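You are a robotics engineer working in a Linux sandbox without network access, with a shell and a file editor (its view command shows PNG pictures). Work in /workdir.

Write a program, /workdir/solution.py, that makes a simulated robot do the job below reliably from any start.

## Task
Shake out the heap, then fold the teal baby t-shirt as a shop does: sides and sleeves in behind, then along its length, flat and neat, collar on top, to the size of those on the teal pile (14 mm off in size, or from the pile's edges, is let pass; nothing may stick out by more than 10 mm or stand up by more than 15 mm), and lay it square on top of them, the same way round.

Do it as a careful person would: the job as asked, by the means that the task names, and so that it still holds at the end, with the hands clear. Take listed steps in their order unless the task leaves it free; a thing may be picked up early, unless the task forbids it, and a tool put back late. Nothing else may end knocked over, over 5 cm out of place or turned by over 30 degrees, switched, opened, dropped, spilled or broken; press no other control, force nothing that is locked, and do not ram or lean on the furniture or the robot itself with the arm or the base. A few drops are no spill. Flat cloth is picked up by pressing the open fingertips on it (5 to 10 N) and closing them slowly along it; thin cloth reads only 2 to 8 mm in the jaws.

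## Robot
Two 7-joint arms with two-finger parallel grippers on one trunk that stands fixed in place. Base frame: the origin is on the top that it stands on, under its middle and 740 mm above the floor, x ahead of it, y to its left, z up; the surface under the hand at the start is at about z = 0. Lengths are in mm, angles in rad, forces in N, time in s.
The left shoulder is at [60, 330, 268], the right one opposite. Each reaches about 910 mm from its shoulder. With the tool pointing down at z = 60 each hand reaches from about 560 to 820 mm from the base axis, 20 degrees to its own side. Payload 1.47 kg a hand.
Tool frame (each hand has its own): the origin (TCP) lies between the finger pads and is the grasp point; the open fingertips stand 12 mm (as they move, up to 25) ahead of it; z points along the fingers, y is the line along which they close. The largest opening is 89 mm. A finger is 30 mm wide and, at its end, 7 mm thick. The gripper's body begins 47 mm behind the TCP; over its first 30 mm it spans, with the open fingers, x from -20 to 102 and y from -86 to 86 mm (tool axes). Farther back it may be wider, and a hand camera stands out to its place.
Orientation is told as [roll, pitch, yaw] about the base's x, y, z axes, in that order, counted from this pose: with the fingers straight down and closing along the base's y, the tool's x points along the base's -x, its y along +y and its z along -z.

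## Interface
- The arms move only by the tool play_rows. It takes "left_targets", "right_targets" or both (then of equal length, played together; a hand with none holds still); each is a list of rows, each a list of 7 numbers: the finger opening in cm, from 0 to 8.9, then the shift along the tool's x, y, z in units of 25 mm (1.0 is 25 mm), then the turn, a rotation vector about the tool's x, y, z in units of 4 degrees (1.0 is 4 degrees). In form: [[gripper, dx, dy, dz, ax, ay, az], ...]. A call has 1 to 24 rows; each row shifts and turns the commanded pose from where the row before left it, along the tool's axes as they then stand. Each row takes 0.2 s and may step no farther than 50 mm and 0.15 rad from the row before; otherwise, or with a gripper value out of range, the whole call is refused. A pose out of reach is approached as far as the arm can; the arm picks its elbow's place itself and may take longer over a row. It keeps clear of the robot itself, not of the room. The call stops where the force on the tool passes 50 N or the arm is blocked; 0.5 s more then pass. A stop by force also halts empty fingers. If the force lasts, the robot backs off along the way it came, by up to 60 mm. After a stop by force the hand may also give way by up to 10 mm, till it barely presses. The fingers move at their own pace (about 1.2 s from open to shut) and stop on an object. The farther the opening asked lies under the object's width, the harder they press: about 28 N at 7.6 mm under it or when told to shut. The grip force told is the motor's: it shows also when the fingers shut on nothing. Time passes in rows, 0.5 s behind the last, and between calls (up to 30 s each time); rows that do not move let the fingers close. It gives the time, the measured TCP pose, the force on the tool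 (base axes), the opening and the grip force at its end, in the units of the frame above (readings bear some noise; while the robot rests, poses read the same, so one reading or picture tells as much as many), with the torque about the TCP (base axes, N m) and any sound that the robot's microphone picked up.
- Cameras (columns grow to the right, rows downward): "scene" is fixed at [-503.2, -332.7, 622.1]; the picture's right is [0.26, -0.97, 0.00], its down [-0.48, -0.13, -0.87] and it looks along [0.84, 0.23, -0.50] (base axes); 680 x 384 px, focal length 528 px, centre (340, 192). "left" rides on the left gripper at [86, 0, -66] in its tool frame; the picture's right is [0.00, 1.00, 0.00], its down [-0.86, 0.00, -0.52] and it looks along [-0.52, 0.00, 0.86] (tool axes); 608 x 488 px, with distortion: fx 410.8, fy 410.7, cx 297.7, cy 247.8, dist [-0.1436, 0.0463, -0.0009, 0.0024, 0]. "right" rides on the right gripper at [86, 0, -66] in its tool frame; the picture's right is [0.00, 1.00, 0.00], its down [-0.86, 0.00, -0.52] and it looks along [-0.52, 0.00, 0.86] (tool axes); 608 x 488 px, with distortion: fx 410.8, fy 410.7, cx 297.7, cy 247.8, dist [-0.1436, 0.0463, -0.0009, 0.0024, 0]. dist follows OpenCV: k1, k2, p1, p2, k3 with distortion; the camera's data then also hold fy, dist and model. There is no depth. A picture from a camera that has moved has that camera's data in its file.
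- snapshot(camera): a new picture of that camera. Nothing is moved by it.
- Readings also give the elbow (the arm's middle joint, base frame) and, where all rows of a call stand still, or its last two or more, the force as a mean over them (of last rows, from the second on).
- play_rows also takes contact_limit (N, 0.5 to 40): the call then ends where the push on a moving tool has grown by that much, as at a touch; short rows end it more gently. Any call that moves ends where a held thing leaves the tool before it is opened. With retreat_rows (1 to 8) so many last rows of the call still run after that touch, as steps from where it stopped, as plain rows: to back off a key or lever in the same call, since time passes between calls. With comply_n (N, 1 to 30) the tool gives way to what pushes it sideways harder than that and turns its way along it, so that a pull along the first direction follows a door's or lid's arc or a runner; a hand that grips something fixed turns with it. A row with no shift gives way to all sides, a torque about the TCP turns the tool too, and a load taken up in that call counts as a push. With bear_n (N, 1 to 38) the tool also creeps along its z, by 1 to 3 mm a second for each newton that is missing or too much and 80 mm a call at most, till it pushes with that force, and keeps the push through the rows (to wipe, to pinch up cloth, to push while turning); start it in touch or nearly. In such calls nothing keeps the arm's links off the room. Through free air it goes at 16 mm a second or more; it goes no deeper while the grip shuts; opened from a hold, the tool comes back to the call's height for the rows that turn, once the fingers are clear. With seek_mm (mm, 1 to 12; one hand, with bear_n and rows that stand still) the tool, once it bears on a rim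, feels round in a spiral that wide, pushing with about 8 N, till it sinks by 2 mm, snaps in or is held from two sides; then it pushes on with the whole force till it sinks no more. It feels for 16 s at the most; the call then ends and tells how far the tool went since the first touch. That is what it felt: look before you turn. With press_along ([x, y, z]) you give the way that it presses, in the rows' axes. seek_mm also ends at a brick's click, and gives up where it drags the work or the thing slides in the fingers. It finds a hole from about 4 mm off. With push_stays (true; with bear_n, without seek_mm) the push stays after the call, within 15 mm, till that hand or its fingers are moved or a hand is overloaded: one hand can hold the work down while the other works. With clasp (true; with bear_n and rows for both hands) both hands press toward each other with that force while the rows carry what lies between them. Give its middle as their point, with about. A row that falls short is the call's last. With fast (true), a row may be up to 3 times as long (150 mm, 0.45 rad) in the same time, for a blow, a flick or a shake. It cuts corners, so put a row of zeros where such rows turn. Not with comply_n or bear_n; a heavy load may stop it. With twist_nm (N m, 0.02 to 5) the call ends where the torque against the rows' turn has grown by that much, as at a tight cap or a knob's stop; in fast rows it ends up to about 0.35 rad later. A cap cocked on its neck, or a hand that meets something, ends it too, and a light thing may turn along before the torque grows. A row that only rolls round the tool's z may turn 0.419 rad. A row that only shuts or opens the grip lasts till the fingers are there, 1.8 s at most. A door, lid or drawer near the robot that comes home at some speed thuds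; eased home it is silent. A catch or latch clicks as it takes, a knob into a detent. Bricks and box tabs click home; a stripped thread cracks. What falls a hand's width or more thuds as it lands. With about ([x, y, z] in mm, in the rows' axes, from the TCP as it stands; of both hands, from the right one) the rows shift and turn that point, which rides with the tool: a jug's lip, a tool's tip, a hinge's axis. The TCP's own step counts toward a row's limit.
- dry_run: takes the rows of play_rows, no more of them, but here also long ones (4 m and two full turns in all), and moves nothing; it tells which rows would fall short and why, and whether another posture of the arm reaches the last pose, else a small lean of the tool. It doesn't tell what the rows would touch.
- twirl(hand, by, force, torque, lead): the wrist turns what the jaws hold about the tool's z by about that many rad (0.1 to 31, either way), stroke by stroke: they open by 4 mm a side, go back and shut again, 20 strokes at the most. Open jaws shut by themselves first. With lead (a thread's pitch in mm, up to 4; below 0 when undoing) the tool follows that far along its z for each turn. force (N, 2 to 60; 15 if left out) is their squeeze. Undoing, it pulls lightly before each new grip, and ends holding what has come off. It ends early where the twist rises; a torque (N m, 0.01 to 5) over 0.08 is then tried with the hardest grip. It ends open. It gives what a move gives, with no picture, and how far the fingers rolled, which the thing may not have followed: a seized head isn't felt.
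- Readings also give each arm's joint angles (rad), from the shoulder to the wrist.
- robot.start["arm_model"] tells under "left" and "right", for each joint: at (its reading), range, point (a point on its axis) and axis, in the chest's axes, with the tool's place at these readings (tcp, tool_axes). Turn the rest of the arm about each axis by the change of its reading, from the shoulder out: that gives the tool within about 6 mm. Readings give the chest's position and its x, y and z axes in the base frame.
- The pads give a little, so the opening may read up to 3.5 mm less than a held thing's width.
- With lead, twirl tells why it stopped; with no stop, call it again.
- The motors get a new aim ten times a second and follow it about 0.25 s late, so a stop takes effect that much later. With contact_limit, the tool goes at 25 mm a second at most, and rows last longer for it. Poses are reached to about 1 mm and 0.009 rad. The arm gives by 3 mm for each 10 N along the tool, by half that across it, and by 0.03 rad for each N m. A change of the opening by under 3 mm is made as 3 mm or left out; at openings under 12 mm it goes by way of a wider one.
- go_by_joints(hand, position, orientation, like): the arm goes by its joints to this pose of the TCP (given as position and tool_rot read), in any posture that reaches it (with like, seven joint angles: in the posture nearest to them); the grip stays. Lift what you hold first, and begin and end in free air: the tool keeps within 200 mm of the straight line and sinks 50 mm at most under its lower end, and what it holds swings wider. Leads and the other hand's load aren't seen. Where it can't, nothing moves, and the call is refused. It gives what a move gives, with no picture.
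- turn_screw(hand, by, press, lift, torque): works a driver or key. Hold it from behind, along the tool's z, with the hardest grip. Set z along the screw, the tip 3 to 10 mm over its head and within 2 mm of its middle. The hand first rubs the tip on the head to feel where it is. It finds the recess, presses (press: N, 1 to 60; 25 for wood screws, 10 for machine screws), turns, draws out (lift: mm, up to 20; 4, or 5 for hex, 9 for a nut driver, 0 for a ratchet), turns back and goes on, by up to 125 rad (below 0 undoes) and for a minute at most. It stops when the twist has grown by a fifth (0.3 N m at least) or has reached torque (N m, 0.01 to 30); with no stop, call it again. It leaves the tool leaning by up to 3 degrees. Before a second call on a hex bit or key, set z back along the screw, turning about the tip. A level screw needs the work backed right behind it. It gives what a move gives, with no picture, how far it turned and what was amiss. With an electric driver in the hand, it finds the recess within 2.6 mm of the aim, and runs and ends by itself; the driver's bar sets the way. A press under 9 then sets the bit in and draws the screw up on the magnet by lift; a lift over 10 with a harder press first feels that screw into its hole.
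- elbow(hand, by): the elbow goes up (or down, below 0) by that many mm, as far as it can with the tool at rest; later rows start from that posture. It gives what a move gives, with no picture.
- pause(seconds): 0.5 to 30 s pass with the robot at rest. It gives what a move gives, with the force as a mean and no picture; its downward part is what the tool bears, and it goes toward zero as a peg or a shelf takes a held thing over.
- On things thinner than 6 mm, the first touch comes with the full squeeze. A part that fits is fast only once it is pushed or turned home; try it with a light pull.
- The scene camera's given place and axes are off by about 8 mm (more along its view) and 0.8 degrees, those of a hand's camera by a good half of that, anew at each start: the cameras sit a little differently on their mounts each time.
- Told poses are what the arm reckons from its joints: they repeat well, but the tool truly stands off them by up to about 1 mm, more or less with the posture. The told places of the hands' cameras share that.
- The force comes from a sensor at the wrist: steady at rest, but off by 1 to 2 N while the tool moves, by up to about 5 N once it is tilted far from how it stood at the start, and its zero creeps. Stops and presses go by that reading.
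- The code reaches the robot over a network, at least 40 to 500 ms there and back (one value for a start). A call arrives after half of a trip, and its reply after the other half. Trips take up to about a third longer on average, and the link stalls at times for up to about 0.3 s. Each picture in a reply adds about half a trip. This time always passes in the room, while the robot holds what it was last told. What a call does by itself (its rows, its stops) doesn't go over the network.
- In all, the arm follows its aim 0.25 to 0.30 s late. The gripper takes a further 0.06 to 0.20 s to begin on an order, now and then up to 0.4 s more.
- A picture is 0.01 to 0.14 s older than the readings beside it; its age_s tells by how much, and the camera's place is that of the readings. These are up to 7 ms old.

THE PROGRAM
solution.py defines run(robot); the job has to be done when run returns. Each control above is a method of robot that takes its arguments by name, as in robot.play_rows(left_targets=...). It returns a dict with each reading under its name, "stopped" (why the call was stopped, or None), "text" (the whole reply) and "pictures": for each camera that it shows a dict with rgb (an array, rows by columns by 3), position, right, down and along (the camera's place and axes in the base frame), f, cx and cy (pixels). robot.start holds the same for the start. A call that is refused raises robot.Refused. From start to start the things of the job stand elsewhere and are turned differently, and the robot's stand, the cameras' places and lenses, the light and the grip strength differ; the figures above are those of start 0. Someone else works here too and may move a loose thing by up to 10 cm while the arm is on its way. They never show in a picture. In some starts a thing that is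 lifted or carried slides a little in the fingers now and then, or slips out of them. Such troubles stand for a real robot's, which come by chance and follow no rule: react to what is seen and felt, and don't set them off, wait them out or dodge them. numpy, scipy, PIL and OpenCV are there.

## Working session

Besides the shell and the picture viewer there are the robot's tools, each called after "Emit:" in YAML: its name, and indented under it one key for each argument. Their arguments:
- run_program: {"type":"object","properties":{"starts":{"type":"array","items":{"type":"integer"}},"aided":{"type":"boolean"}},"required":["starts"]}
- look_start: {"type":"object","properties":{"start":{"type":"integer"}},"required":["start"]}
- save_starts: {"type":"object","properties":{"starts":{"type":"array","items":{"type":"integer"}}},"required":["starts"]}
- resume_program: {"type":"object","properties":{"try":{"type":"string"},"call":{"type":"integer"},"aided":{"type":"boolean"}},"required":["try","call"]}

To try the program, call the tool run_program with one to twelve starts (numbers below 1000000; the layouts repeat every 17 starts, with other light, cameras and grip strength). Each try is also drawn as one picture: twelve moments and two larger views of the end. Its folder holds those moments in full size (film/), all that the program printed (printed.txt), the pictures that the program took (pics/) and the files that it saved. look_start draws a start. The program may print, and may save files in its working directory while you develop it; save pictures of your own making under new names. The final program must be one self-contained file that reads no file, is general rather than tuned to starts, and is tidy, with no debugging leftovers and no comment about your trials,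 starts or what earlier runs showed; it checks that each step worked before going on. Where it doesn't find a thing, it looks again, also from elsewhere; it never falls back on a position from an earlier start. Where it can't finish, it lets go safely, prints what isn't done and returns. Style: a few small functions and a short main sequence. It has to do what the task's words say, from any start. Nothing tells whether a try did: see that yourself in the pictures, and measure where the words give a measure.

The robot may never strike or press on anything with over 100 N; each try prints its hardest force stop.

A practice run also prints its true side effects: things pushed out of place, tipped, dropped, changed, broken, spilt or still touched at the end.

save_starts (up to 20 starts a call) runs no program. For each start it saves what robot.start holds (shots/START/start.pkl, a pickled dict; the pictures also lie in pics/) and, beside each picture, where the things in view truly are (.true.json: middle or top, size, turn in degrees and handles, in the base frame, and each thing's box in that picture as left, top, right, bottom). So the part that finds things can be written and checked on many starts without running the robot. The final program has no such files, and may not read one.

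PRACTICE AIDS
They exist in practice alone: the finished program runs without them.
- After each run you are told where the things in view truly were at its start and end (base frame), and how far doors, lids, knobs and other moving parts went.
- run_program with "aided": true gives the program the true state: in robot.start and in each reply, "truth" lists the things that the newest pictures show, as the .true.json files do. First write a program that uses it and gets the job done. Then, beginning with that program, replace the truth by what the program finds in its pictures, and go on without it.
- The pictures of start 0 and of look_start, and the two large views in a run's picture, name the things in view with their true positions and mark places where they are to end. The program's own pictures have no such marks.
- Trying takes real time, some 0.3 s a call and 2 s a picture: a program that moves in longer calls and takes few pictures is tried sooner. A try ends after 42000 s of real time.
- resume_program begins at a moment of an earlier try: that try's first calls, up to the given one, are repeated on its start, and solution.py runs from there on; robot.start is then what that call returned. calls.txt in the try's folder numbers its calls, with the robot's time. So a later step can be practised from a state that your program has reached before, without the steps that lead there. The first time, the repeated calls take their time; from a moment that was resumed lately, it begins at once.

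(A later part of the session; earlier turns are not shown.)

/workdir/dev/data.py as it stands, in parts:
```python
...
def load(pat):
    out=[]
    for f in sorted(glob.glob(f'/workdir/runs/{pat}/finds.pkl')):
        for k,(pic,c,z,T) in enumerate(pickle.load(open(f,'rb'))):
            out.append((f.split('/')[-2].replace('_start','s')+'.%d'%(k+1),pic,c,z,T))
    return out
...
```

```bash
cd /workdir && cat dev/p3_cell.py
```

```text
# ---------------------------------------------------------------- the robot at its table

def far(start, goal):
    return norm((goal - start)[[0, 1, 3, 4, 5]]) > 95


def raised(poses, heights):
    return {hand: moved(poses[hand], dz=max(0, z - poses[hand][2])) for hand, z in zip(HANDS, heights)}


class Cell(Arms):
    """The arms with their cameras and what they know of the table."""

    MAP_CENTRE, MAP_HALF = np.array([260.0, -100.0]), (380, 720)

    def __init__(self, robot):
        super().__init__(robot)
        self.mount = {hand: np.zeros(6) for hand in HANDS}
        self.map_origin = self.MAP_CENTRE - self.MAP_HALF
        self.table = self.room = self.wall = self.spot = self.shirt_at = self.pile_at = self.pile_top = None
        self.basket_at = self.basket_home = None

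    def picture(self, hand):
        return remounted(self.robot.snapshot(camera=hand)["pictures"][hand], self.mount[hand])

    def travel(self, goals):
        """Go to these poses by the safest route through free air; a hand without one keeps out of the way."""
        goals = {**PARKS, **goals}
        routes = [] if any(far(self.at[hand], goals[hand]) for hand in HANDS) else [[goals]]
        for heights, (first, _) in product(((245, 245), (245, 415), (415, 245)), permutations(HANDS)):
            up, aside, over = (raised(poses, heights) for poses in (self.at, PARKS, goals))
            halfway = {hand: (up[hand] + over[hand]) / 2 for hand in HANDS}
            routes += [[up, {**up, first: over[first]}, over, goals],
                       [up, {**up, first: halfway[first]}, {**up, first: over[first]}, {**halfway, first: over[first]}, over, goals],
                       [up, {**up, first: aside[first]}, {**over, first: aside[first]}, over, goals]]
        for stage in min(routes, key=self.risk):
            for hand in HANDS:
                if far(self.at[hand], stage[hand]):
                    self.swing(hand, stage[hand])
            if max(np.abs(stage[hand] - self.at[hand])[:7 if stage is goals else 6].max() for hand in HANDS) > 0.5:
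                self.move(stage, step=80)

    def risk(self, route):
        risk = 0
        for start, goal in zip([self.at] + route, route):
            length = max(norm(goal[hand][:6] - start[hand][:6]) for hand in HANDS)
            if length > 1:
                plan = {hand: arc(hand, start[hand], goal[hand], 12) for hand in HANDS if norm(goal[hand] - start[hand]) > 1}
                margins = self.margins(plan, start, 20)
                risk += np.sum(np.minimum(np.subtract(margins, 15), 0) ** 2) + length + 100
        return risk

    def margins(self, plan, resting, berth=0):
        """The room that the hands have along their tracks: to things, to the ends of their reach, to each other."""
        room = [min(reach_margin(hand, p), self.clearance(p)) for hand in plan for p in plan[hand]]
        count = len(room) // len(plan)
        pairs = zip(*(plan.get(hand, [resting[hand]] * count) for hand in HANDS))
        return room + [pair_margin(*pair) - berth for pair in pairs]

    def pieces(self, picture, near, z, but):
        """The pieces of cloth on the table that a picture shows, but for those at some place; the nearest to a point first."""
        view = TopView(picture, near, z, (330, 400))
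        teal = grow(grow(view.teal, 2), -2).astype(np.uint8)
        if but is not None:
            cv2.circle(teal, np.round(but - view.origin).astype(int).tolist(), 125, 0, -1)
        pieces = [Cloth(view, c) for c in outlines(teal)]
        return sorted((c for c in pieces if sample(self.table, c.centre - self.map_origin)),
                      key=lambda c: norm(c.centre - near))

    def look(self, at, height, tilt=20.0):
        """A picture from above a point."""
        hand = "left" if at[1] > -100 else "right"
        over = np.clip(at, [190, -750], [400, 450]) if at[0] > 105 else at
        poses = [view_pose(over, height, 180 + turn * SIDE[hand], tilt) for turn in (0, -30, -60, -90, 30)]
        self.travel({hand: max(poses, key=lambda p: min(reach_margin(hand, p), self.clearance(p), 15))})
        self.robot.pause(seconds=0.5)
        return self.picture(hand)

    def find(self, near, z, height, but=None):
        """The piece of cloth nearest to a point; it is looked for from several places."""
        for attempt in range(5):
            picture = self.look(near + 70 * (attempt > 1) * direction(120 * attempt), min(height + 60 * attempt, 560))
            for cloth in self.pieces(picture, near, z, but)[:1]:
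                near = cloth.centre
                if cloth.whole or attempt == 4:
                    return cloth
        raise Setback("the cloth is not to be seen")

    def find_shirt(self, z=2.0, height=520):
        cloth = self.find(self.shirt_at, z, height, self.pile_at)
        self.shirt_at = cloth.centre
        return cloth

    def relief(self, at, floor):
        """Two pictures from side by side, and the height of everything round a point."""
        return Relief([self.look(at + [25, aside], floor + 315, 24) for aside in (45, -45)], at, floor)

    def posts(self):
        return np.vstack([POSTS, [*self.pile_at, 115, 32]])

    def clearance(self, p):
        """The gap between a hand and the wall, or what stands on the table, which is taken to lean away upward."""
        if self.room is None:
            return post_margin(p)
        fingers = Frame(p[:2], direction(p[3])).place(list(product((-15, 15), (-p[6] / 2 - 7, p[6] / 2 + 7))))
        centres = np.vstack([spheres(p), np.c_[fingers, [p[2]] * 4]])
        room = sample(self.room, centres[:, :2] - self.map_origin) + 0.33 * centres[:, 2] + 3 * np.maximum(centres[:, 2] - 320, 0)
        return min(post_margin(p, self.posts()), *(np.minimum(room, self.wall - centres[:, 0]) - [*HAND_SHAPE[:, 3], 3, 3, 3, 3]))

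    def assign(self, *choices, need=-8):
        """Give each track of the best choice the hand, and the way round, that leave the most room."""
        plans = []
        for rank, tracks in enumerate(choices):
            for hands, turns in product(permutations(HANDS, len(tracks)), product((0, 180), repeat=len(tracks))):
                plan = {hand: np.array(track) for hand, track in zip(hands, tracks)}
                for (hand, track), turn in zip(plan.items(), turns):
                    middle = track.mean(0)
                    track[:, 3] += wrist_yaw(hand, middle, middle[3] + turn) - middle[3]
                    track[:] = [within_reach(hand, p) for p in track]
                margins = self.margins(plan, PARKS)
                stretch = sum(norm(track[0, :2] - BASE[hand]) for hand, track in plan.items())
                plans.append((min(margins), np.minimum(margins, 40).mean() - 0.005 * sum(turns) - 0.01 * stretch - 2 * rank, plan))
        least, _, plan = max(plans, key=lambda p: 3 * min(p[0], 10) + p[1])
        log("  assign least %.0f" % least, {h: t[0, :4].round().tolist() for h, t in plan.items()})
        return plan if least > need else None

    def pinch(self, plan, least=1.1):
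        """Set the open fingertips on the cloth at each track's first pose, and close them on the way to its second.
        A hand whose jaws read less than `least` tries again, lower and wider."""
        self.travel({hand: moved(track[0], dz=105) for hand, track in plan.items()})
        unsure = plan
        for lower, wider in ((0, 0), (1.2, 0.25), (2, 0.25)):
            closing = ((-wider, 6), (-wider, 6), (-wider, 0), (-wider, 0), (0.2 - wider / 2, 0), (0.4, 0), (0.6, 0), (1, 0))
            self.move({hand: [moved(track[0] + share * (track[1] - track[0]), dz=dz - lower) for share, dz in closing]
                       for hand, track in unsure.items()}, step=12)
            unsure = {hand: track for hand, track in plan.items() if self.opening(hand) < least}
            if not unsure:
                break
        self.check_hold(plan)

    def check_hold(self, hands):
        if any(self.opening(hand) < 1.1 for hand in hands):
            raise Setback("there is no cloth in the jaws")

    def carry(self, plan, first=2, last=None, step=45.0):
        self.move({hand: track[first:last] for hand, track in plan.items()}, step)
        self.check_hold(plan)

    def press(self, hand, p, force):
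        """Bring the fingertips down from a pose above the cloth until they press on it."""
        self.travel({hand: moved(p, dz=50)})
        self.move({hand: p}, step=12)
        self.move({hand: moved(p, dz=-44)}, step=4, contact_limit=force)

    def release(self, hands, way):
        """Open, and in rising brush the held edge out along `way`, as far as there is room."""
        paths = {}
        for hand in hands:
            at = moved(self.at[hand], opening=24)
            brush = way * np.clip(1 + self.clearance(moved(at, way, 10)) / norm(way), 0, 1)
            paths[hand] = [moved(at, share * brush, dz) for share, dz in ((0, 0), (0, 0), (0.6, 2), (1, 25), (1, 110))]
        self.move(paths)

    def let_go(self):
        """Open the jaws, and rise clear of the table."""
        for hand in HANDS:
            at = moved(self.at[hand], opening=max(self.at[hand][6], 30))
            with suppress(Setback):
                self.move({hand: [at, at, at, moved(at, dz=max(0, 130 - at[2]))]})


def overview(cell):
    """Look the table over and calibrate the cameras. Gives, for each picture, maps of what shows as bare table,
    as teal and as anything else, and of where nothing stands as high as a basket."""
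    stations = [([280, 100], [280, -520], 520, 180), ([280, 210], [280, -330], 420, 95),
                ([430, 120], [430, -300], 480, 265), ([280, 330], [280, -150], 520, 180)]
    pictures, maps = {hand: [] for hand in HANDS}, []
    for *places, height, yaw in stations:
        cell.travel({hand: view_pose(at, height, yaw) for hand, at in zip(HANDS, places)})
        for hand in HANDS:
            pictures[hand].append(cell.robot.snapshot(camera=hand)["pictures"][hand])
    for hand, y in zip(HANDS, (150, -350)):
        cell.mount[hand] = mount_error(pictures[hand], np.array([260, y]))
        for picture in pictures[hand]:
            view = TopView(remounted(picture, cell.mount[hand]), cell.MAP_CENTRE, 2, cell.MAP_HALF)
            bare = view.bare_table()
            maps.append([bare, view.teal, view.seen & ~view.teal, view.raised(bare | view.teal, 70)])
    return [np.sum(layers, axis=0, dtype=np.uint8) for layers in zip(*maps)]


def survey(cell):
    """Find the shirt, the pile and room to work."""
    bare, teal, plain, low = overview(cell)
    cell.table = filled(cv2.convexHull(np.concatenate(outlines(bare > 0, 20000)))[:, 0], bare.shape)
    pieces = [c for c in outlines(opened((teal > 0) & (bare == 0), 6)) if cell.table[filled(c, bare.shape)].mean() > 0.7][:2]
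    if len(pieces) < (2 if cell.pile_at is None else 1):
        raise Setback("the shirt and the pile are not both to be seen")
    hulls = [cv2.convexHull(c)[:, 0] for c in pieces]
    boxes = [cv2.minAreaRect(hull) for hull in hulls]
    places = [cell.map_origin + box[0] for box in boxes]
    log("pieces", [(p.round().tolist(), cv2.contourArea(h), round(cv2.contourArea(h) / np.prod(cv2.minAreaRect(h)[1]), 2), round(cv2.contourArea(c) / np.prod(cv2.minAreaRect(h)[1]), 2)) for p, h, c in zip(places, hulls, pieces)])
    if cell.pile_at is None:
        cell.pile_at = places[np.argmax([cv2.contourArea(hull) ** 1.2 / np.prod(box[1]) for hull, box in zip(hulls, boxes)])]
    cell.shirt_at, *others = sorted(places, key=lambda at: -norm(at - cell.pile_at))
    cell.pile_at = others[0] if others else cell.pile_at
    cloth = grow(np.any([filled(hull, bare.shape) for hull in hulls], axis=0), 12)
    behind = np.arange(bare.shape[1]) + cell.map_origin[0] < 0
    cell.room = -depth_map(grow(grow((2 * bare >= plain.clip(1)) & (low > 0) | cloth | behind, 14), -14))
    cell.wall = cell.map_origin[0] + np.flatnonzero((cell.room > 30).any(0)).max() + 40
    cell.spot = work_spot(cell)


def room_for(cell, spot, outline):
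    """How far an outline, laid out in a frame, stays from everything else."""
    places, posts = spot.place(outline), cell.posts()
    return min(sample(cell.room, places - cell.map_origin).min(), (norm(places[:, None] - posts[:, :2]) - posts[:, 2]).min())


def work_spot(cell):
    """The best place between the arms for the spread shirt and the hands at its sleeves, if there is one."""
    half = np.vstack([np.linspace(a, b, 12) for a, b in pairwise([[0, 0], [0, 126], [245, 230], [298, 114], [LENGTH, 45]])])
    outline = np.vstack([half, half * [1, -1]]) - [LENGTH / 2, 0]
    spots = [Frame(at, direction(turn)) for *at, turn in product(range(200, 330, 2), (0, 20, -20, 40, -40), (0, 10, -10))]
    best = max(spots, key=lambda s: min(room_for(cell, s, outline), 25) - 0.2 * abs(s.origin[1]) - 0.4 * abs(heading(s.along)))
    return best if room_for(cell, best, outline) > -25 else None


# ---------------------------------------------------------------- making room

def find_basket(cell):
    """The axes at the middle of the basket, which shows as a ring of wicker."""
    ring = np.pad(np.pad(np.zeros(BASKET[1::-1] - 56, np.float32), 28, constant_values=1), 20)
    for aside in (0, 70, -140, 140):
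        view = TopView(cell.look(cell.basket_at + [0, aside], 520), cell.basket_at, BASKET[2])
        wicker = np.float32(view.seen & view.rough() & (view.tint > -0.07))
        basket, likeness = recognise(ring, view, Frame(cell.basket_at, [1, 0]), 190, wicker)
        log("basket", basket.origin.round(), round(heading(basket.along)), round(likeness, 2))
        if likeness > 0.5:
            cell.basket_at = basket.origin
            return basket
    raise Setback("the basket is not to be seen")


def carry_basket(cell, basket, goal):
    """Take the basket by its inner wall and carry it low, round the corner in front of its own place."""
    hand = "left" if cell.basket_home.origin[1] > 0 else "right"
    inward = -SIDE[hand]
    corner = Frame([min(basket.origin[0], goal.origin[0]) + 20, cell.basket_home.origin[1]], goal.along)
    way = [pose(f.place([0, inward * (BASKET[1] / 2 - 12)]), BASKET[2] - 36, 180 + heading(f.along), 0,
                8 * f.along + 12 * inward * f.side) for f in (basket, corner, goal)]
    cell.travel({hand: moved(way[0], dz=110, opening=50)})
    cell.move({hand: [moved(way[0], opening=50)] + [way[0]] * 3}, step=12)
    cell.check_hold([hand])
    try:
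        cell.move({hand: [moved(p, dz=55) for p in way]}, step=20)
        truth_now(cell, "basket%.0f" % cell.reading["time_s"], True)
    finally:
        cell.basket_at = cell.at[hand][:2] + basket.origin - way[0][:2]
        cell.move({hand: moved(cell.at[hand], dz=way[0][2] - cell.at[hand][2])}, step=5, contact_limit=8)
        cell.move({hand: [moved(cell.at[hand], dz=dz, opening=50) for dz in (0, 0, 0, 110)]}, step=20)


def move_basket(cell, goal):
    for attempt in range(4):
        basket = find_basket(cell)
        if norm(basket.origin - goal.origin) < 20 and abs(basket.turn_to(goal)) < 10:
            return
        if attempt < 3:
            carry_basket(cell, basket, goal)
    raise Setback("the basket does not stand where it should")


def set_basket_aside(cell):
    """Take the basket from between the arms to a free place outside them."""
    if cell.basket_home is None:
        cell.basket_at = np.array([400.0, 0.0])
        cell.basket_home = find_basket(cell)
    outline = np.array(list(product((-1, 0, 1), repeat=2))) * BASKET[:2] / 2
    spots = [Frame([x, np.copysign(480, cell.basket_home.origin[1])], [1, 0]) for x in range(230, 450, 4)]
    best = max(spots, key=lambda spot: room_for(cell, spot, outline))
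    if room_for(cell, best, outline) < -15:
        raise Setback("there is no free place for the basket")
    move_basket(cell, best)


def put_basket_back(cell):
    move_basket(cell, cell.basket_home)
```

```bash
cd /workdir && ls runs/064_start563 | head -80; cat dev/sum.sh; head -50 runs/064_start563/log.txt | cut -c1-240; head -50 runs/064_start563/calls.txt | cut -c1-240
```

```text
calls.txt
cell.pkl
film
film.png
finds.pkl
log.txt
o01_t164.png
o02_t180.png
o03_t193.png
o04_t231.png
o05_t272.png
o06_t315.png
o07_t347.png
o08_t407.png
o09_t450.png
o10_t461.png
o11_t493.png
o12_t538.png
o13_t580.png
o14_t621.png
o15_t667.png
o16_t708.png
o17_t750.png
o18_t789.png
o19_t817.png
o20_t857.png
o21_t893.png
o22_t907.png
o23_t939.png
o24_t1014.png
o25_t1060.png
o26_t1071.png
pics
printed.txt
s_basket93.png
solution.py
#!/bin/bash
# sum.sh RUN : course of each start
cd /workdir; for d in $(ls -d runs/$1_start* | sort -t t -k3 -n); do echo "== ${d#*start}"; awk '/^  mv t=/{split($2,a,"=");t=a[2]} /^(WAY|FLAT|UNDO|SWEEP|DONE|TUCK)/{printf "%s; ", $0} /SETBACK|REFUSED/{printf "[%s t=%s]\n", substr($0,1,110), t} /^strip/{s=substr($0,1,17)} /^hem at/{printf "\n   %s %s ", s, substr($0,1,18)} /^(staged|collar)/{printf "%s ", $0} /^ON PILE/{printf "\n   %s ", $0} /^RELIEF/{printf "%s ", $NF}' $d/log.txt; echo; done
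  mv swing left [226, 100, 417, 180, -20, 0, 89] dt4.2 J[1.0, -0.8, 0.1, 2.2, -0.2, 1.6, 1.1] 
  mv swing right [226, -520, 417, 180, -20, 0, 89] dt1.8 J[0.2, 0.1, 0.2, 1.6, -0.1, 1.4, -2.2] stopped (right hand): the force on the tool passed its limit at 135 N (the readings are from after the stop); the commanded pose is now the meas
ROUND SETBACK Setback('stopped (right hand): the force on the tool passed its limit at 135 N (the readings are from after the stop); the commanded pose is now the measured one') 
  mv t=7.8 real=7 l cmd[226, 100, 417, 180, -20, 0, 89] got[222, 100, 429] yaw-180 w88.8 F[1, 1, -1] 
  mv t=9.6 real=8 r cmd[549, -160, 312, 325, -2, 2, 89] got[549, -159, 325] yaw-35 w88.8 F[-1, 0, 0] 
  mv swing right [226, -520, 417, 180, -20, 0, 89] dt3.1 J[-1.1, -0.9, -0.0, 2.2, 0.3, 1.6, -1.1] 
  mv swing left [275, 264, 317, 95, -2, 20, 89] dt6.4 J[-0.1, -1.0, 0.0, 2.5, 0.4, 1.6, -1.6] 
  mv swing right [275, -276, 317, 95, -2, 20, 89] dt4.7 J[0.5, -0.8, 0.1, 2.4, -0.2, 1.7, 2.0] 
  mv swing left [425, 66, 377, 265, -2, -20, 89] dt7.9 J[1.0, 0.1, -0.2, 1.4, -0.3, 1.8, 2.2] 
  mv swing right [425, -354, 377, 265, -2, -20, 89] dt5.4 J[-0.2, -0.3, -0.1, 1.9, 0.3, 1.6, -1.8] 
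  mv swing left [226, 330, 417, 180, -20, 0, 89] dt5.7 J[0.0, -1.3, 0.0, 2.4, -0.0, 1.7, 0.0] 
  mv swing right [226, -150, 417, 180, -20, 0, 89] dt4.3 J[1.0, -0.9, 0.1, 2.2, -0.2, 1.6, 1.0] 
pieces [([43.0, -184.0], 32728.5, np.float64(0.89), np.float64(0.81)), ([73.0, 147.0], 24895.5, np.float64(0.84), np.float64(0.75))]
  mv swing left [346, 0, 417, 180, -20, 0, 89] dt11.5 J[0.9, -0.3, 0.1, 1.8, -0.3, 1.4, 1.0] 
  mv swing right [260, -460, 328, 180, 0, 0, 89] dt2.9 J[-0.6, -0.8, -0.0, 2.4, -0.0, 1.6, -0.6] 
   truth [[36, 108, 2], [69, 121, 2], [166, 93, 5], [48, 217, 6]] [167, 189, 8] 0.23 top 108.0 corners [[3, 215, 13], [1, 83, 14], [159, 84, 6], [167, 189, 8]]
basket [414. -98.] 1 0.65
  mv swing left [346, -98, 417, 180, -20, 0, 89] dt5.5 J[1.1, 0.0, 0.1, 1.5, -0.3, 1.5, 1.1] 
   truth [[36, 108, 2], [69, 121, 2], [166, 93, 5], [48, 217, 6]] [167, 189, 8] 0.23 top 108.0 corners [[3, 215, 13], [1, 83, 14], [159, 84, 6], [167, 189, 8]]
basket [ 414. -102.] -1 0.64
  mv t=72.4 real=73 l cmd[346, -98, 417, 180, -20, 0, 89] got[341, -98, 429] yaw-180 w88.8 F[1, 1, -1] r cmd[260, -460, 415, 180, 0, 0, 89] got[260, -460, 428] yaw-180 w88.8 F[0, 0, 0] 
  mv swing left [260, 460, 328, 180, 0, 0, 89] dt3.1 J[-0.6, -0.8, -0.0, 2.4, -0.0, 1.6, -0.6] 
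  mv swing right [415, -19, 415, 179, 8, 12, 50] dt3.5 J[0.7, 0.3, 0.1, 1.0, -0.1, 2.1, 0.8] 
  mv t=81.5 real=79 l cmd[260, 460, 328, 180, 0, 0, 89] got[260, 460, 340] yaw180 w88.8 F[0, 1, 0] r cmd[415, -19, 142, 179, 8, 12, 50] got[419, -14, 164] yaw178 w49.7 F[0, 0, 0] 
  mv t=85.1 real=82 r cmd[415, -19, 32, 179, 8, 12, 0] got[418, -13, 55] yaw178 w8.1 F[0, 0, 0] 
  SLOW ight_wrist_torque: [0.22, 0.02, -0.01] right_gripper_width: 8.1 right_finger_force: 21.8 right_joint angles: [0.243, -0.81, -0.377, 2.998, -0.536, 1.129, 0.279] right_elbow: [-108.9, -391.9, 505.1] right joints allow a turn about the
  mv t=93.3 real=103 r cmd[246, -397, 87, 180, 8, 12, 0] got[249, -392, 110] yaw179 w8.1 F[0, 0, -2] 
T basket93 [[36, 108, 2], [69, 121, 2], [166, 93, 5], [48, 217, 6]] [167, 189, 8] 0.23 top 108.0
T   piles [([52, -175, 30], 11), ([60, -163, 10], 9)]
  mv t=97.5 real=111 r cmd[246, -397, 32, 180, 8, 12, 0] got[249, -392, 57] yaw179 w8.1 F[-1, 0, 1] 
  mv t=101.0 real=115 r cmd[246, -397, 142, 180, 8, 12, 50] got[249, -394, 165] yaw179 w49.7 F[0, 0, 0] 
  mv t=103.3 real=117 l cmd[260, 460, 328, 180, 0, 0, 89] got[260, 460, 340] yaw180 w88.8 F[0, 0, 0] r cmd[246, -397, 245, 180, 8, 12, 50] got[249, -393, 269] yaw179 w49.7 F[0, 0, 0] 
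  mv swing right [191, -480, 417, 180, -20, 0, 89] dt2.8 J[-1.1, -1.0, -0.1, 2.2, 0.3, 1.8, -1.1] 
  mv t=107.8 real=120 l cmd[260, 460, 328, 180, 0, 0, 89] got[260, 460, 340] yaw180 w88.8 F[0, 1, 0] r cmd[191, -480, 417, 180, -20, 0, 89] got[186, -480, 428] yaw-180 w88.8 F[0, 0, 0] 
   truth [[36, 108, 2], [69, 121, 2], [166, 93, 5], [48, 217, 6]] [167, 189, 8] 0.23 top 108.0 corners [[3, 215, 13], [1, 83, 14], [159, 84, 6], [167, 189, 8]]
basket [ 249. -481.] -1 0.65
  mv swing left [226, 100, 417, 180, -20, 0, 89] dt7.3 J[1.0, -0.8, 0.1, 2.2, -0.2, 1.6, 1.1] 
  mv t=116.4 real=129 l cmd[226, 100, 417, 180, -20, 0, 89] got[221, 101, 429] yaw180 w88.8 F[1, 1, 0] r cmd[226, -520, 417, 180, -20, 0, 89] got[222, -520, 428] yaw-180 w88.8 F[0, 0, 0] 
  mv swing left [275, 264, 317, 95, -2, 20, 89] dt6.3 J[-0.1, -1.0, 0.0, 2.5, 0.4, 1.6, -1.6] 
  mv swing right [275, -276, 317, 95, -2, 20, 89] dt4.7 J[0.5, -0.8, 0.1, 2.4, -0.2, 1.7, 2.0] 
  mv swing left [425, 66, 377, 265, -2, -20, 89] dt7.9 J[1.0, 0.1, -0.2, 1.4, -0.3, 1.8, 2.2] 
  mv swing right [425, -354, 377, 265, -2, -20, 89] dt5.4 J[-0.2, -0.3, -0.1, 1.9, 0.3, 1.6, -1.8] 
  mv swing left [226, 330, 417, 180, -20, 0, 89] dt5.9 J[-0.0, -1.3, 0.0, 2.4, 0.0, 1.7, 0.0] 
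  mv swing right [226, -150, 417, 180, -20, 0, 89] dt4.2 J[1.0, -0.9, 0.1, 2.2, -0.2, 1.6, 1.0] 
pieces [([44.0, -184.0], 32836.5, np.float64(0.88), np.float64(0.81)), ([73.0, 148.0], 24780.0, np.float64(0.84), np.float64(0.76))]
survey [ 72.83824158 147.75970459] [  44.34706116 -184.31176758] [304.  20.] 10.0
  mv swing left [260, 460, 328, 180, 0, 0, 89] dt10.5 J[-0.6, -0.8, -0.0, 2.4, -0.0, 1.6, -0.6] 
  mv swing right [-10, -184, 277, 180, -20, 0, 89] dt2.5 J[2.1, -1.0, 0.2, 2.6, -0.1, 1.7, 2.2] 
   truth [[36, 108, 2], [69, 121, 2], [166, 93, 5], [48, 217, 6]] [167, 189, 8] 0.23 top 108.0 corners [[3, 215, 13], [1, 83, 14], [159, 84, 6], [167, 189, 8]]
   piles [([52, -175, 30], 11), ([60, -163, 10], 9)]
1 4.2 s go_by_joints
2 6.0 s go_by_joints
3 7.8 s play_rows
4 9.6 s play_rows
5 12.7 s go_by_joints
6 13.2 s snapshot
7 13.9 s snapshot
8 19.1 s go_by_joints
9 23.8 s go_by_joints
10 24.2 s snapshot
11 24.9 s snapshot
12 31.7 s go_by_joints
13 37.1 s go_by_joints
14 37.5 s snapshot
15 38.2 s snapshot
16 42.8 s go_by_joints
17 47.1 s go_by_joints
18 47.6 s snapshot
19 48.3 s snapshot
20 58.6 s go_by_joints
21 61.5 s go_by_joints
22 63.0 s pause
23 63.4 s snapshot
24 67.0 s go_by_joints
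25 68.5 s pause
26 68.9 s snapshot
27 72.4 s play_rows
28 75.5 s go_by_joints
29 79.0 s go_by_joints
30 81.5 s play_rows
31 85.1 s play_rows
32 90.9 s play_rows
33 93.3 s play_rows
34 93.8 s snapshot
35 97.5 s play_rows
36 101.0 s play_rows
37 103.3 s play_rows
38 106.1 s go_by_joints
39 107.8 s play_rows
40 109.2 s pause
41 109.7 s snapshot
42 115.1 s go_by_joints
43 116.4 s play_rows
44 116.9 s snapshot
45 117.6 s snapshot
46 122.7 s go_by_joints
47 127.4 s go_by_joints
48 127.8 s snapshot
49 128.5 s snapshot
50 135.3 s go_by_joints
```

```bash
cd /workdir && for s in 529 546 563 580; do head -3 runs/064_start$s/log.txt | cut -c1-200; done; ls shots | head -50; python3 - <<'E'
import pickle,glob
for f in sorted(glob.glob('shots/*/start.pkl'), key=lambda f:int(f.split('/')[1])):
    s=pickle.load(open(f,'rb'))
    print(f.split('/')[1], s['left_position'], s['left_tool_rot'], s['right_position'], s['right_tool_rot'], s['right_joint angles'])
E
```

```text
  mv swing right [226, -520, 417, 180, -20, 0, 89] dt3.9 J[-1.1, -0.9, -0.0, 2.2, 0.3, 1.6, -1.1] 
  mv swing left [226, 100, 417, 180, -20, 0, 89] dt3.0 J[1.0, -0.8, 0.1, 2.2, -0.2, 1.6, 1.1] 
  mv swing left [275, 264, 317, 95, -2, 20, 89] dt4.9 J[-0.1, -1.0, 0.0, 2.5, 0.4, 1.6, -1.6] 
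  mv swing left [226, 100, 417, 180, -20, 0, 89] dt4.1 J[1.0, -0.8, 0.1, 2.2, -0.2, 1.6, 1.1] 
  mv swing right [226, -520, 417, 180, -20, 0, 89] dt3.1 J[-1.1, -0.9, -0.0, 2.2, 0.3, 1.6, -1.1] 
  mv swing left [275, 264, 317, 95, -2, 20, 89] dt6.5 J[-0.1, -1.0, 0.0, 2.5, 0.4, 1.6, -1.6] 
  mv swing left [226, 100, 417, 180, -20, 0, 89] dt4.2 J[1.0, -0.8, 0.1, 2.2, -0.2, 1.6, 1.1] 
  mv swing right [226, -520, 417, 180, -20, 0, 89] dt1.8 J[0.2, 0.1, 0.2, 1.6, -0.1, 1.4, -2.2] stopped (right hand): the force on the tool passed its limit at 135 N (the readings are from after the s
ROUND SETBACK Setback('stopped (right hand): the force on the tool passed its limit at 135 N (the readings are from after the stop); the commanded pose is now the measured one') 
  mv swing left [226, 100, 417, 180, -20, 0, 89] dt4.0 J[1.0, -0.8, 0.1, 2.2, -0.2, 1.6, 1.1] 
  mv swing right [226, -520, 417, 180, -20, 0, 89] dt2.9 J[-1.1, -0.9, -0.0, 2.2, 0.3, 1.6, -1.1] 
  mv swing left [275, 264, 317, 95, -2, 20, 89] dt5.3 J[-0.1, -1.0, 0.0, 2.5, 0.4, 1.6, -1.6] 
0
1
10
11
12
13
14
15
16
2
3
4
5
6
7
8
9
0 [455.7, -80.2, 290.4] [0.0, 0.0, 0.0] [374.7, -462.1, 355.7] [0.0, 0.0, 0.002] [-1.07, -0.541, 0.489, 2.105, 0.244, 1.524, 2.487]
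1 [494.9, -9.7, 317.5] [0.0, 0.0, 0.002] [433.7, -445.7, 295.3] [0.0, -0.002, 0.002] [-1.23, -0.443, 0.773, 2.142, 0.312, 1.339, 2.559]
2 [266.2, 411.5, 265.1] [0.0, 0.0, 0.0] [462.0, 34.8, 275.1] [0.002, 0.0, -0.002] [0.644, 0.223, 0.105, 1.628, -0.023, 1.29, -2.386]
3 [387.1, -60.0, 292.1] [0.0, 0.0, 0.0] [413.5, -484.4, 287.4] [0.0, 0.0, 0.0] [-1.155, -0.4, 0.63, 2.182, 0.241, 1.297, 2.513]
4 [389.6, -40.2, 296.9] [0.0, 0.0, 0.002] [360.6, -529.4, 347.4] [0.0, 0.0, 0.002] [-0.946, -0.415, 0.283, 2.086, 0.113, 1.457, 2.442]
5 [388.1, -51.9, 333.8] [0.0, 0.0, 0.0] [367.0, -525.1, 308.3] [0.0, 0.0, 0.002] [-1.035, -0.429, 0.382, 2.194, 0.161, 1.353, 2.421]
6 [316.4, -47.1, 369.3] [0.0, 0.0, -0.002] [325.5, -423.1, 366.8] [0.0, 0.0, 0.0] [-0.92, -0.721, 0.363, 2.206, 0.237, 1.621, 2.512]
7 [391.1, -14.8, 370.9] [-0.002, 0.0, 0.0] [390.4, -531.2, 339.7] [0.002, 0.002, 0.0] [-1.025, -0.339, 0.394, 2.032, 0.129, 1.428, 2.473]
8 [462.8, -4.9, 328.1] [0.0, 0.0, 0.0] [371.1, -453.5, 341.2] [0.0, -0.002, 0.0] [-0.923, -0.543, 0.403, 2.171, 0.206, 1.478, 2.548]
9 [390.3, -30.0, 304.2] [0.0, 0.0, 0.0] [383.0, -513.5, 352.3] [0.0, 0.0, 0.0] [-1.124, -0.415, 0.476, 2.039, 0.187, 1.477, 2.442]
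10 [388.3, -51.0, 288.0] [0.0, 0.0, 0.0] [363.3, -536.4, 328.1] [0.0, 0.0, 0.0] [-0.983, -0.405, 0.312, 2.129, 0.124, 1.4, 2.426]
11 [462.2, -29.3, 317.7] [0.0, 0.0, 0.002] [394.2, -505.4, 332.9] [0.0, 0.002, 0.0] [-1.124, -0.407, 0.517, 2.08, 0.199, 1.424, 2.47]
12 [387.5, -56.5, 332.1] [0.002, 0.0, -0.002] [353.3, -486.7, 363.5] [0.0, 0.0, 0.0] [-1.051, -0.539, 0.401, 2.103, 0.202, 1.543, 2.435]
13 [316.2, -52.0, 372.0] [0.0, 0.0, 0.0] [356.9, -532.2, 320.0] [0.0, 0.0, 0.0] [-0.956, -0.429, 0.288, 2.173, 0.12, 1.382, 2.426]
14 [383.6, -76.9, 342.2] [0.0, 0.0, 0.0] [419.4, -484.4, 324.4] [0.0, 0.0, 0.0] [-1.154, -0.38, 0.62, 2.065, 0.222, 1.396, 2.534]
15 [387.8, -54.8, 322.2] [0.0, -0.003, 0.003] [379.1, -401.7, 312.0] [0.0, 0.0, 0.0] [-0.834, -0.597, 0.461, 2.274, 0.257, 1.417, 2.658]
16 [318.4, -37.8, 371.6] [0.0, 0.0, 0.0] [415.4, -470.9, 286.8] [0.0, 0.002, 0.0] [-1.134, -0.417, 0.641, 2.192, 0.253, 1.302, 2.536]
```

View /workdir/runs/064_start563/film.png

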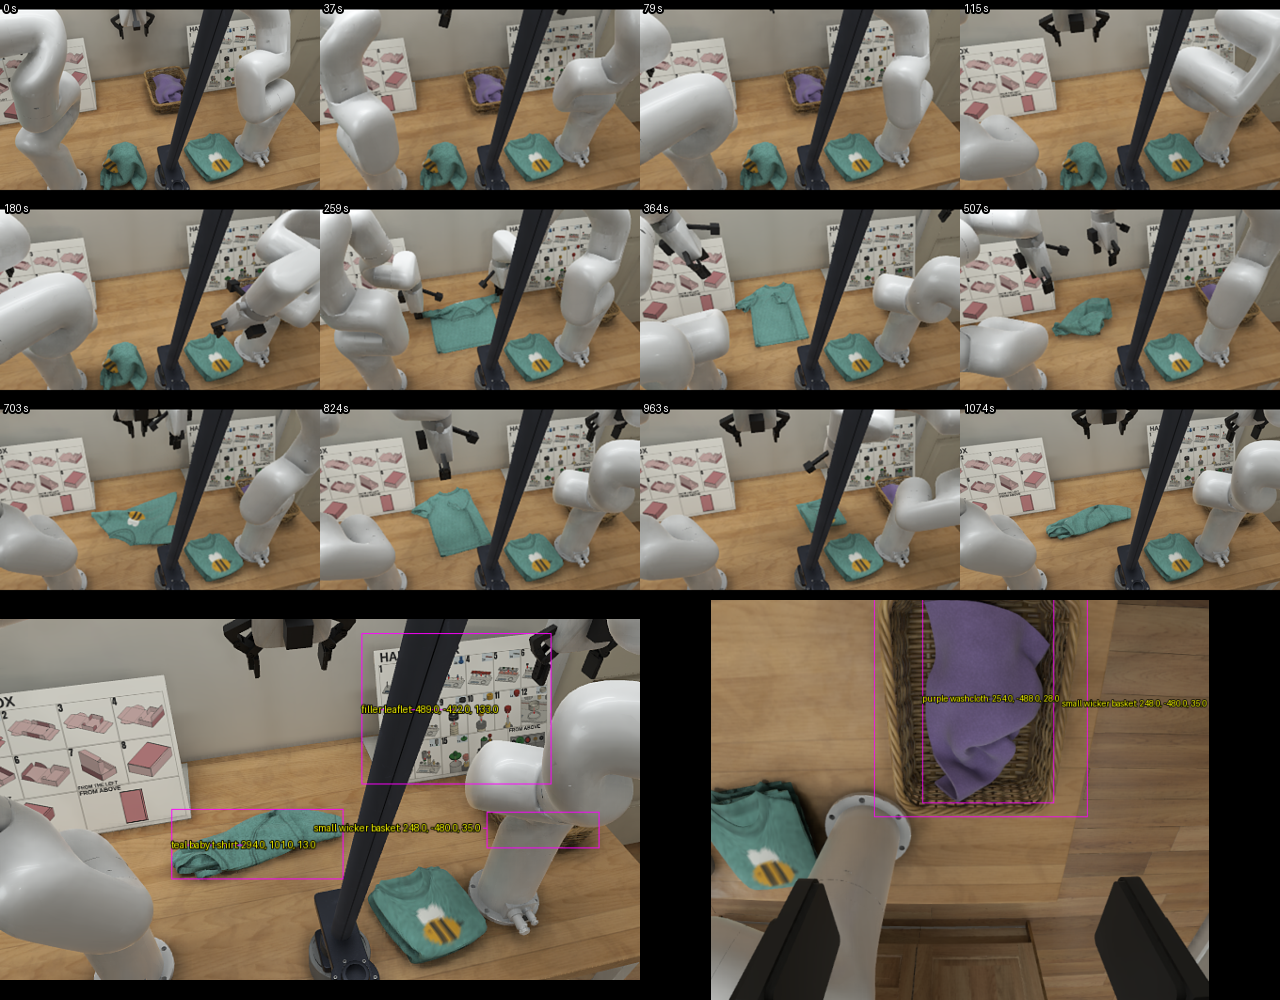

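```bash
cd /workdir; grep -n "54 N" -B14 runs/064_start563/log.txt | cut -c1-230 | head -40; echo; grep -n "TUCK" -A14 runs/064_start546/log.txt | cut -c1-200 | head -50
```

```text
373-  mv t=929.8 real=2680 l cmd[273, -132, 96, 91, 0, 0, 89] got[272, -131, 107] yaw91 w88.3 F[0, 1, 0] 
374-  mv t=932.0 real=2683 l cmd[273, -132, 245, 91, 0, 0, 89] got[274, -132, 257] yaw92 w88.3 F[1, 1, 0] r cmd[260, -460, 328, 180, 0, 0, 89] got[260, -459, 340] yaw180 w88.8 F[0, 0, -1] 
375-  mv swing left [260, 460, 328, 180, 0, 0, 89] dt2.5 J[-0.5, -0.8, -0.0, 2.4, -0.0, 1.6, -0.6] 
376-  mv swing right [217, -131, 245, 180, -20, 0, 89] dt3.2 J[1.0, -1.0, 0.1, 2.8, -0.2, 1.2, 1.2] 
377-  mv t=938.9 real=2688 l cmd[260, 460, 328, 180, 0, 0, 89] got[260, 460, 340] yaw180 w88.3 F[0, 1, 0] r cmd[217, -131, 227, 180, -20, 0, 89] got[213, -131, 238] yaw180 w88.8 F[0, -1, 0] 
378-   truth [[351, -82, 10], [358, -147, 15], [286, -161, 9], [273, -146, 23]] [334, -132, 6] 0.3 top 40.0 corners [[183, -59, 21], [207, -216, 9], [371, -193, 7], [348, -34, 9]]
379-find 23 [ 274. -127.] 27435 whole up hem None misfit 52.3
380-packet [ 273. -127.] 8 [173. 160.]
381-staged [-5. -4.] bee 144.0
382-collar 0.76
383-  assign least 8 {'right': [199.0, -138.0, 8.0, 278.0]}
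384-  mv t=943.2 real=2692 l cmd[260, 460, 328, 180, 0, 0, 89] got[260, 460, 340] yaw180 w88.3 F[0, 1, 0] r cmd[217, -131, 245, 180, -20, 0, 89] got[213, -131, 256] yaw180 w88.8 F[0, -1, 0] 
385-  mv swing right [199, -138, 245, 278, -15, 4, 44] dt3.1 J[1.1, -0.9, 0.1, 2.7, -0.2, 1.3, -0.5] 
386-  mv t=947.7 real=2695 l cmd[260, 460, 328, 180, 0, 0, 89] got[260, 460, 340] yaw180 w88.3 F[0, 1, 0] r cmd[199, -138, 113, 278, -15, 4, 44] got[193, -137, 136] yaw-83 w44.0 F[0, -1, 0] 
387:  SETBACK stopped in row 16 (right hand): the force on the tool passed its limit at 54 N (the readings are from after the stop); the commanded pose is now the measured one | time_s: 952.0 left_position: [259.6, 460.4, 340.1] l
388:  mv t=952.0 real=2712 r cmd[221, -135, 2, 278, -15, 4, 0] got[212, -133, 29] yaw-83 w6.8 F[0, -1, 5] stopped in row 16 (right hand): the force on the tool passed its limit at 54 N (the readings are from after the stop); the c
389:ROUND SETBACK Setback('stopped in row 16 (right hand): the force on the tool passed its limit at 54 N (the readings are from after the stop); the commanded pose is now the measured one') 

257:TUCK [47. 82.]
258-  assign least -10 {'right': [74.0, -50.0, 93.0, 191.0]}
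259-  assign least 41 {'right': [84.0, -100.0, 83.0, 371.0]}
260-  mv swing right [260, -460, 328, 180, 0, 0, 89] dt7.7 J[-0.6, -0.8, -0.0, 2.4, -0.0, 1.6, -0.6] 
261-  mv swing right [84, -100, 245, 371, 0, 0, 20] dt3.5 J[1.5, -0.9, 0.0, 2.7, 0.0, 1.4, -1.9] 
262-  mv t=650.5 real=1714 l cmd[260, 460, 328, 180, 0, 0, 89] got[260, 460, 340] yaw-180 w88.8 F[0, 0, 0] r cmd[84, -100, 133, 371, 0, 0, 20] got[84, -100, 158] yaw11 w33.5 F[0, 0, 0] 
263-  mv t=652.7 real=1716 r cmd[84, -100, 83, 371, 0, 0, 20] got[84, -99, 109] yaw11 w20.5 F[0, 0, 0] 
264-  mv t=656.1 real=1738 r cmd[84, -100, 39, 371, 0, 0, 20] got[85, -98, 74] yaw11 w20.5 F[-1, 1, 3] stopped in row 11 (right hand): the force on the tool changed by as much as was asked; the comman
265-  mv t=657.6 real=1759 r cmd[85, -98, 138, 371, 0, 0, 20] got[84, -99, 162] yaw11 w20.5 F[0, 0, 0] 
266-  mv t=659.5 real=1761 l cmd[260, 460, 328, 180, 0, 0, 89] got[260, 460, 340] yaw-180 w88.8 F[1, 0, 0] r cmd[85, -98, 245, 371, 0, 0, 20] got[84, -98, 269] yaw11 w20.5 F[0, 0, 1] 
267-  mv swing right [260, -460, 328, 180, 0, 0, 89] dt3.6 J[-0.6, -0.8, -0.0, 2.3, 0.0, 1.6, -0.6] 
268-  mv swing right [29, -129, 246, 180, -24, 0, 89] dt4.4 J[2.2, -0.8, -0.0, 2.6, -0.4, 1.6, 2.2] 
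269-  mv t=669.2 real=1767 l cmd[260, 460, 328, 180, 0, 0, 89] got[260, 460, 340] yaw-180 w88.8 F[0, 0, 0] r cmd[29, -129, 246, 180, -24, 0, 89] got[24, -129, 258] yaw180 w88.8 F[0, 0, 0] 
270-   truth [[129, -112, 51], [139, -178, 49], [61, -134, 48], [69, -196, 53]] [122, -144, 46] 0.29 top 70.0 corners [[-40, -113, 48], [-2, -254, 51], [158, -216, 45], [120, -68, 39]]
271-  mv t=673.3 real=1771 l cmd[260, 460, 328, 180, 0, 0, 89] got[260, 460, 340] yaw-180 w88.8 F[0, 0, 0] r cmd[35, -196, 246, 150, -21, 12, 89] got[31, -193, 258] yaw150 w88.8 F[0, 0, 0] 
--
292:TUCK [43. 82.]
293-  assign least -10 {'right': [70.0, -51.0, 93.0, 191.0]}
294-  assign least 38 {'right': [80.0, -101.0, 83.0, 371.0]}
295-  mv swing right [260, -460, 328, 180, 0, 0, 89] dt7.5 J[-0.6, -0.8, -0.0, 2.4, -0.0, 1.6, -0.6] 
296-  mv swing right [80, -101, 245, 371, 0, 0, 20] dt3.6 J[1.5, -0.9, 0.0, 2.7, 0.0, 1.4, -1.9] 
297-  mv t=723.5 real=1847 l cmd[260, 460, 328, 180, 0, 0, 89] got[260, 460, 340] yaw-180 w88.8 F[0, 0, 0] r cmd[80, -101, 133, 371, 0, 0, 20] got[80, -101, 158] yaw11 w42.5 F[0, 0, 0] 
298-  mv t=725.6 real=1848 r cmd[80, -101, 83, 371, 0, 0, 20] got[80, -101, 108] yaw11 w19.5 F[0, 0, 0] 
299-  mv t=729.0 real=1867 r cmd[80, -101, 39, 371, 0, 0, 20] got[80, -99, 74] yaw11 w20.0 F[0, 0, 4] stopped in row 11 (right hand): the force on the tool changed by as much as was asked; the command
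300-  mv t=730.4 real=1881 r cmd[80, -99, 138, 371, 0, 0, 20] got[80, -101, 162] yaw11 w19.5 F[0, 0, 0] 
301-  mv t=732.4 real=1883 l cmd[260, 460, 328, 180, 0, 0, 89] got[260, 460, 340] yaw-180 w88.8 F[0, 0, 0] r cmd[80, -99, 245, 371, 0, 0, 20] got[80, -100, 269] yaw11 w19.5 F[0, 0, 0] 
302-  mv swing right [260, -460, 328, 180, 0, 0, 89] dt3.5 J[-0.6, -0.8, -0.0, 2.3, 0.0, 1.6, -0.6] 
303-  mv swing right [29, -129, 246, 180, -24, 0, 89] dt4.3 J[2.2, -0.8, -0.0, 2.6, -0.4, 1.6, 2.2] 
304-  mv t=742.0 real=1890 l cmd[260, 460, 328, 180, 0, 0, 89] got[260, 460, 340] yaw-180 w88.8 F[0, 0, 0] r cmd[29, -129, 246, 180, -24, 0, 89] got[24, -129, 258] yaw-180 w88.8 F[0, 0, 0] 
305-   truth [[129, -111, 51], [139, -177, 48], [61, -133, 48], [69, -196, 52]] [123, -144, 46] 0.29 top 68.0 corners [[-40, -112, 48], [-1, -253, 52], [158, -215, 45], [120, -67, 39]]
306-  mv t=746.1 real=1893 l cmd[260, 460, 328, 180, 0, 0, 89] got[260, 460, 340] yaw-180 w88.8 F[0, 0, 0] r cmd[35, -196, 246, 150, -21, 12, 89] got[31, -193, 258] yaw150 w88.8 F[0, 0, 0] 
--
327:TUCK [43. 82.]
328-  assign least -10 {'right': [70.0, -50.0, 93.0, 191.0]}
329-  assign least 38 {'right': [80.0, -100.0, 83.0, 371.0]}
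330-  mv swing right [260, -460, 328, 180, 0, 0, 89] dt7.6 J[-0.6, -0.8, -0.0, 2.4, -0.0, 1.6, -0.6] 
331-  mv swing right [80, -100, 245, 371, 0, 0, 20] dt3.5 J[1.5, -0.9, 0.0, 2.7, 0.0, 1.4, -1.9] 
332-  mv t=795.7 real=1966 l cmd[260, 460, 328, 180, 0, 0, 89] got[260, 460, 340] yaw-180 w88.8 F[0, 0, 0] r cmd[80, -100, 133, 371, 0, 0, 20] got[80, -100, 158] yaw11 w37.5 F[0, 0, 0] 
333-  mv t=797.8 real=1967 r cmd[80, -100, 83, 371, 0, 0, 20] got[80, -100, 109] yaw11 w20.0 F[0, 0, 0] 
334-  mv t=801.2 real=1986 r cmd[80, -100, 39, 371, 0, 0, 20] got[81, -99, 74] yaw11 w20.0 F[-1, 1, 3] stopped in row 11 (right hand): the force on the tool changed by as much as was asked; the comman
335-  mv t=802.8 real=2001 r cmd[81, -99, 138, 371, 0, 0, 20] got[80, -100, 162] yaw11 w20.0 F[0, 0, 0] 
336-  mv t=804.7 real=2002 l cmd[260, 460, 328, 180, 0, 0, 89] got[260, 460, 340] yaw-180 w88.8 F[0, 0, 0] r cmd[81, -99, 245, 371, 0, 0, 20] got[80, -100, 269] yaw11 w20.0 F[0, 0, 1] 
337-  mv swing right [260, -460, 328, 180, 0, 0, 89] dt3.4 J[-0.6, -0.8, -0.0, 2.3, -0.0, 1.6, -0.6] 
338-  mv swing right [29, -129, 246, 180, -24, 0, 89] dt4.4 J[2.2, -0.8, -0.0, 2.6, -0.4, 1.6, 2.2] 
339-  mv t=813.7 real=2009 l cmd[260, 460, 328, 180, 0, 0, 89] got[260, 460, 340] yaw-180 w88.8 F[0, 0, 0] r cmd[29, -129, 246, 180, -24, 0, 89] got[24, -129, 258] yaw180 w61.5 F[0, 0, 0] 
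340-   truth [[129, -108, 50], [139, -175, 48], [61, -131, 48], [69, -194, 53]] [123, -142, 46] 0.29 top 68.0 corners [[-41, -110, 47], [-2, -251, 52], [158, -213, 45], [120, -66, 36]]
341-  mv t=817.9 real=2012 l cmd[260, 460, 328, 180, 0, 0, 89] got[260, 460, 340] yaw-180 w88.8 F[1, 0, 0] r cmd[35, -196, 246, 150, -21, 12, 89] got[31, -193, 258] yaw150 w88.8 F[0, 0, 0] 
--
349:TUCK [42. 82.]
350-  assign least -10 {'right': [69.0, -51.0, 93.0, 191.0]}
```

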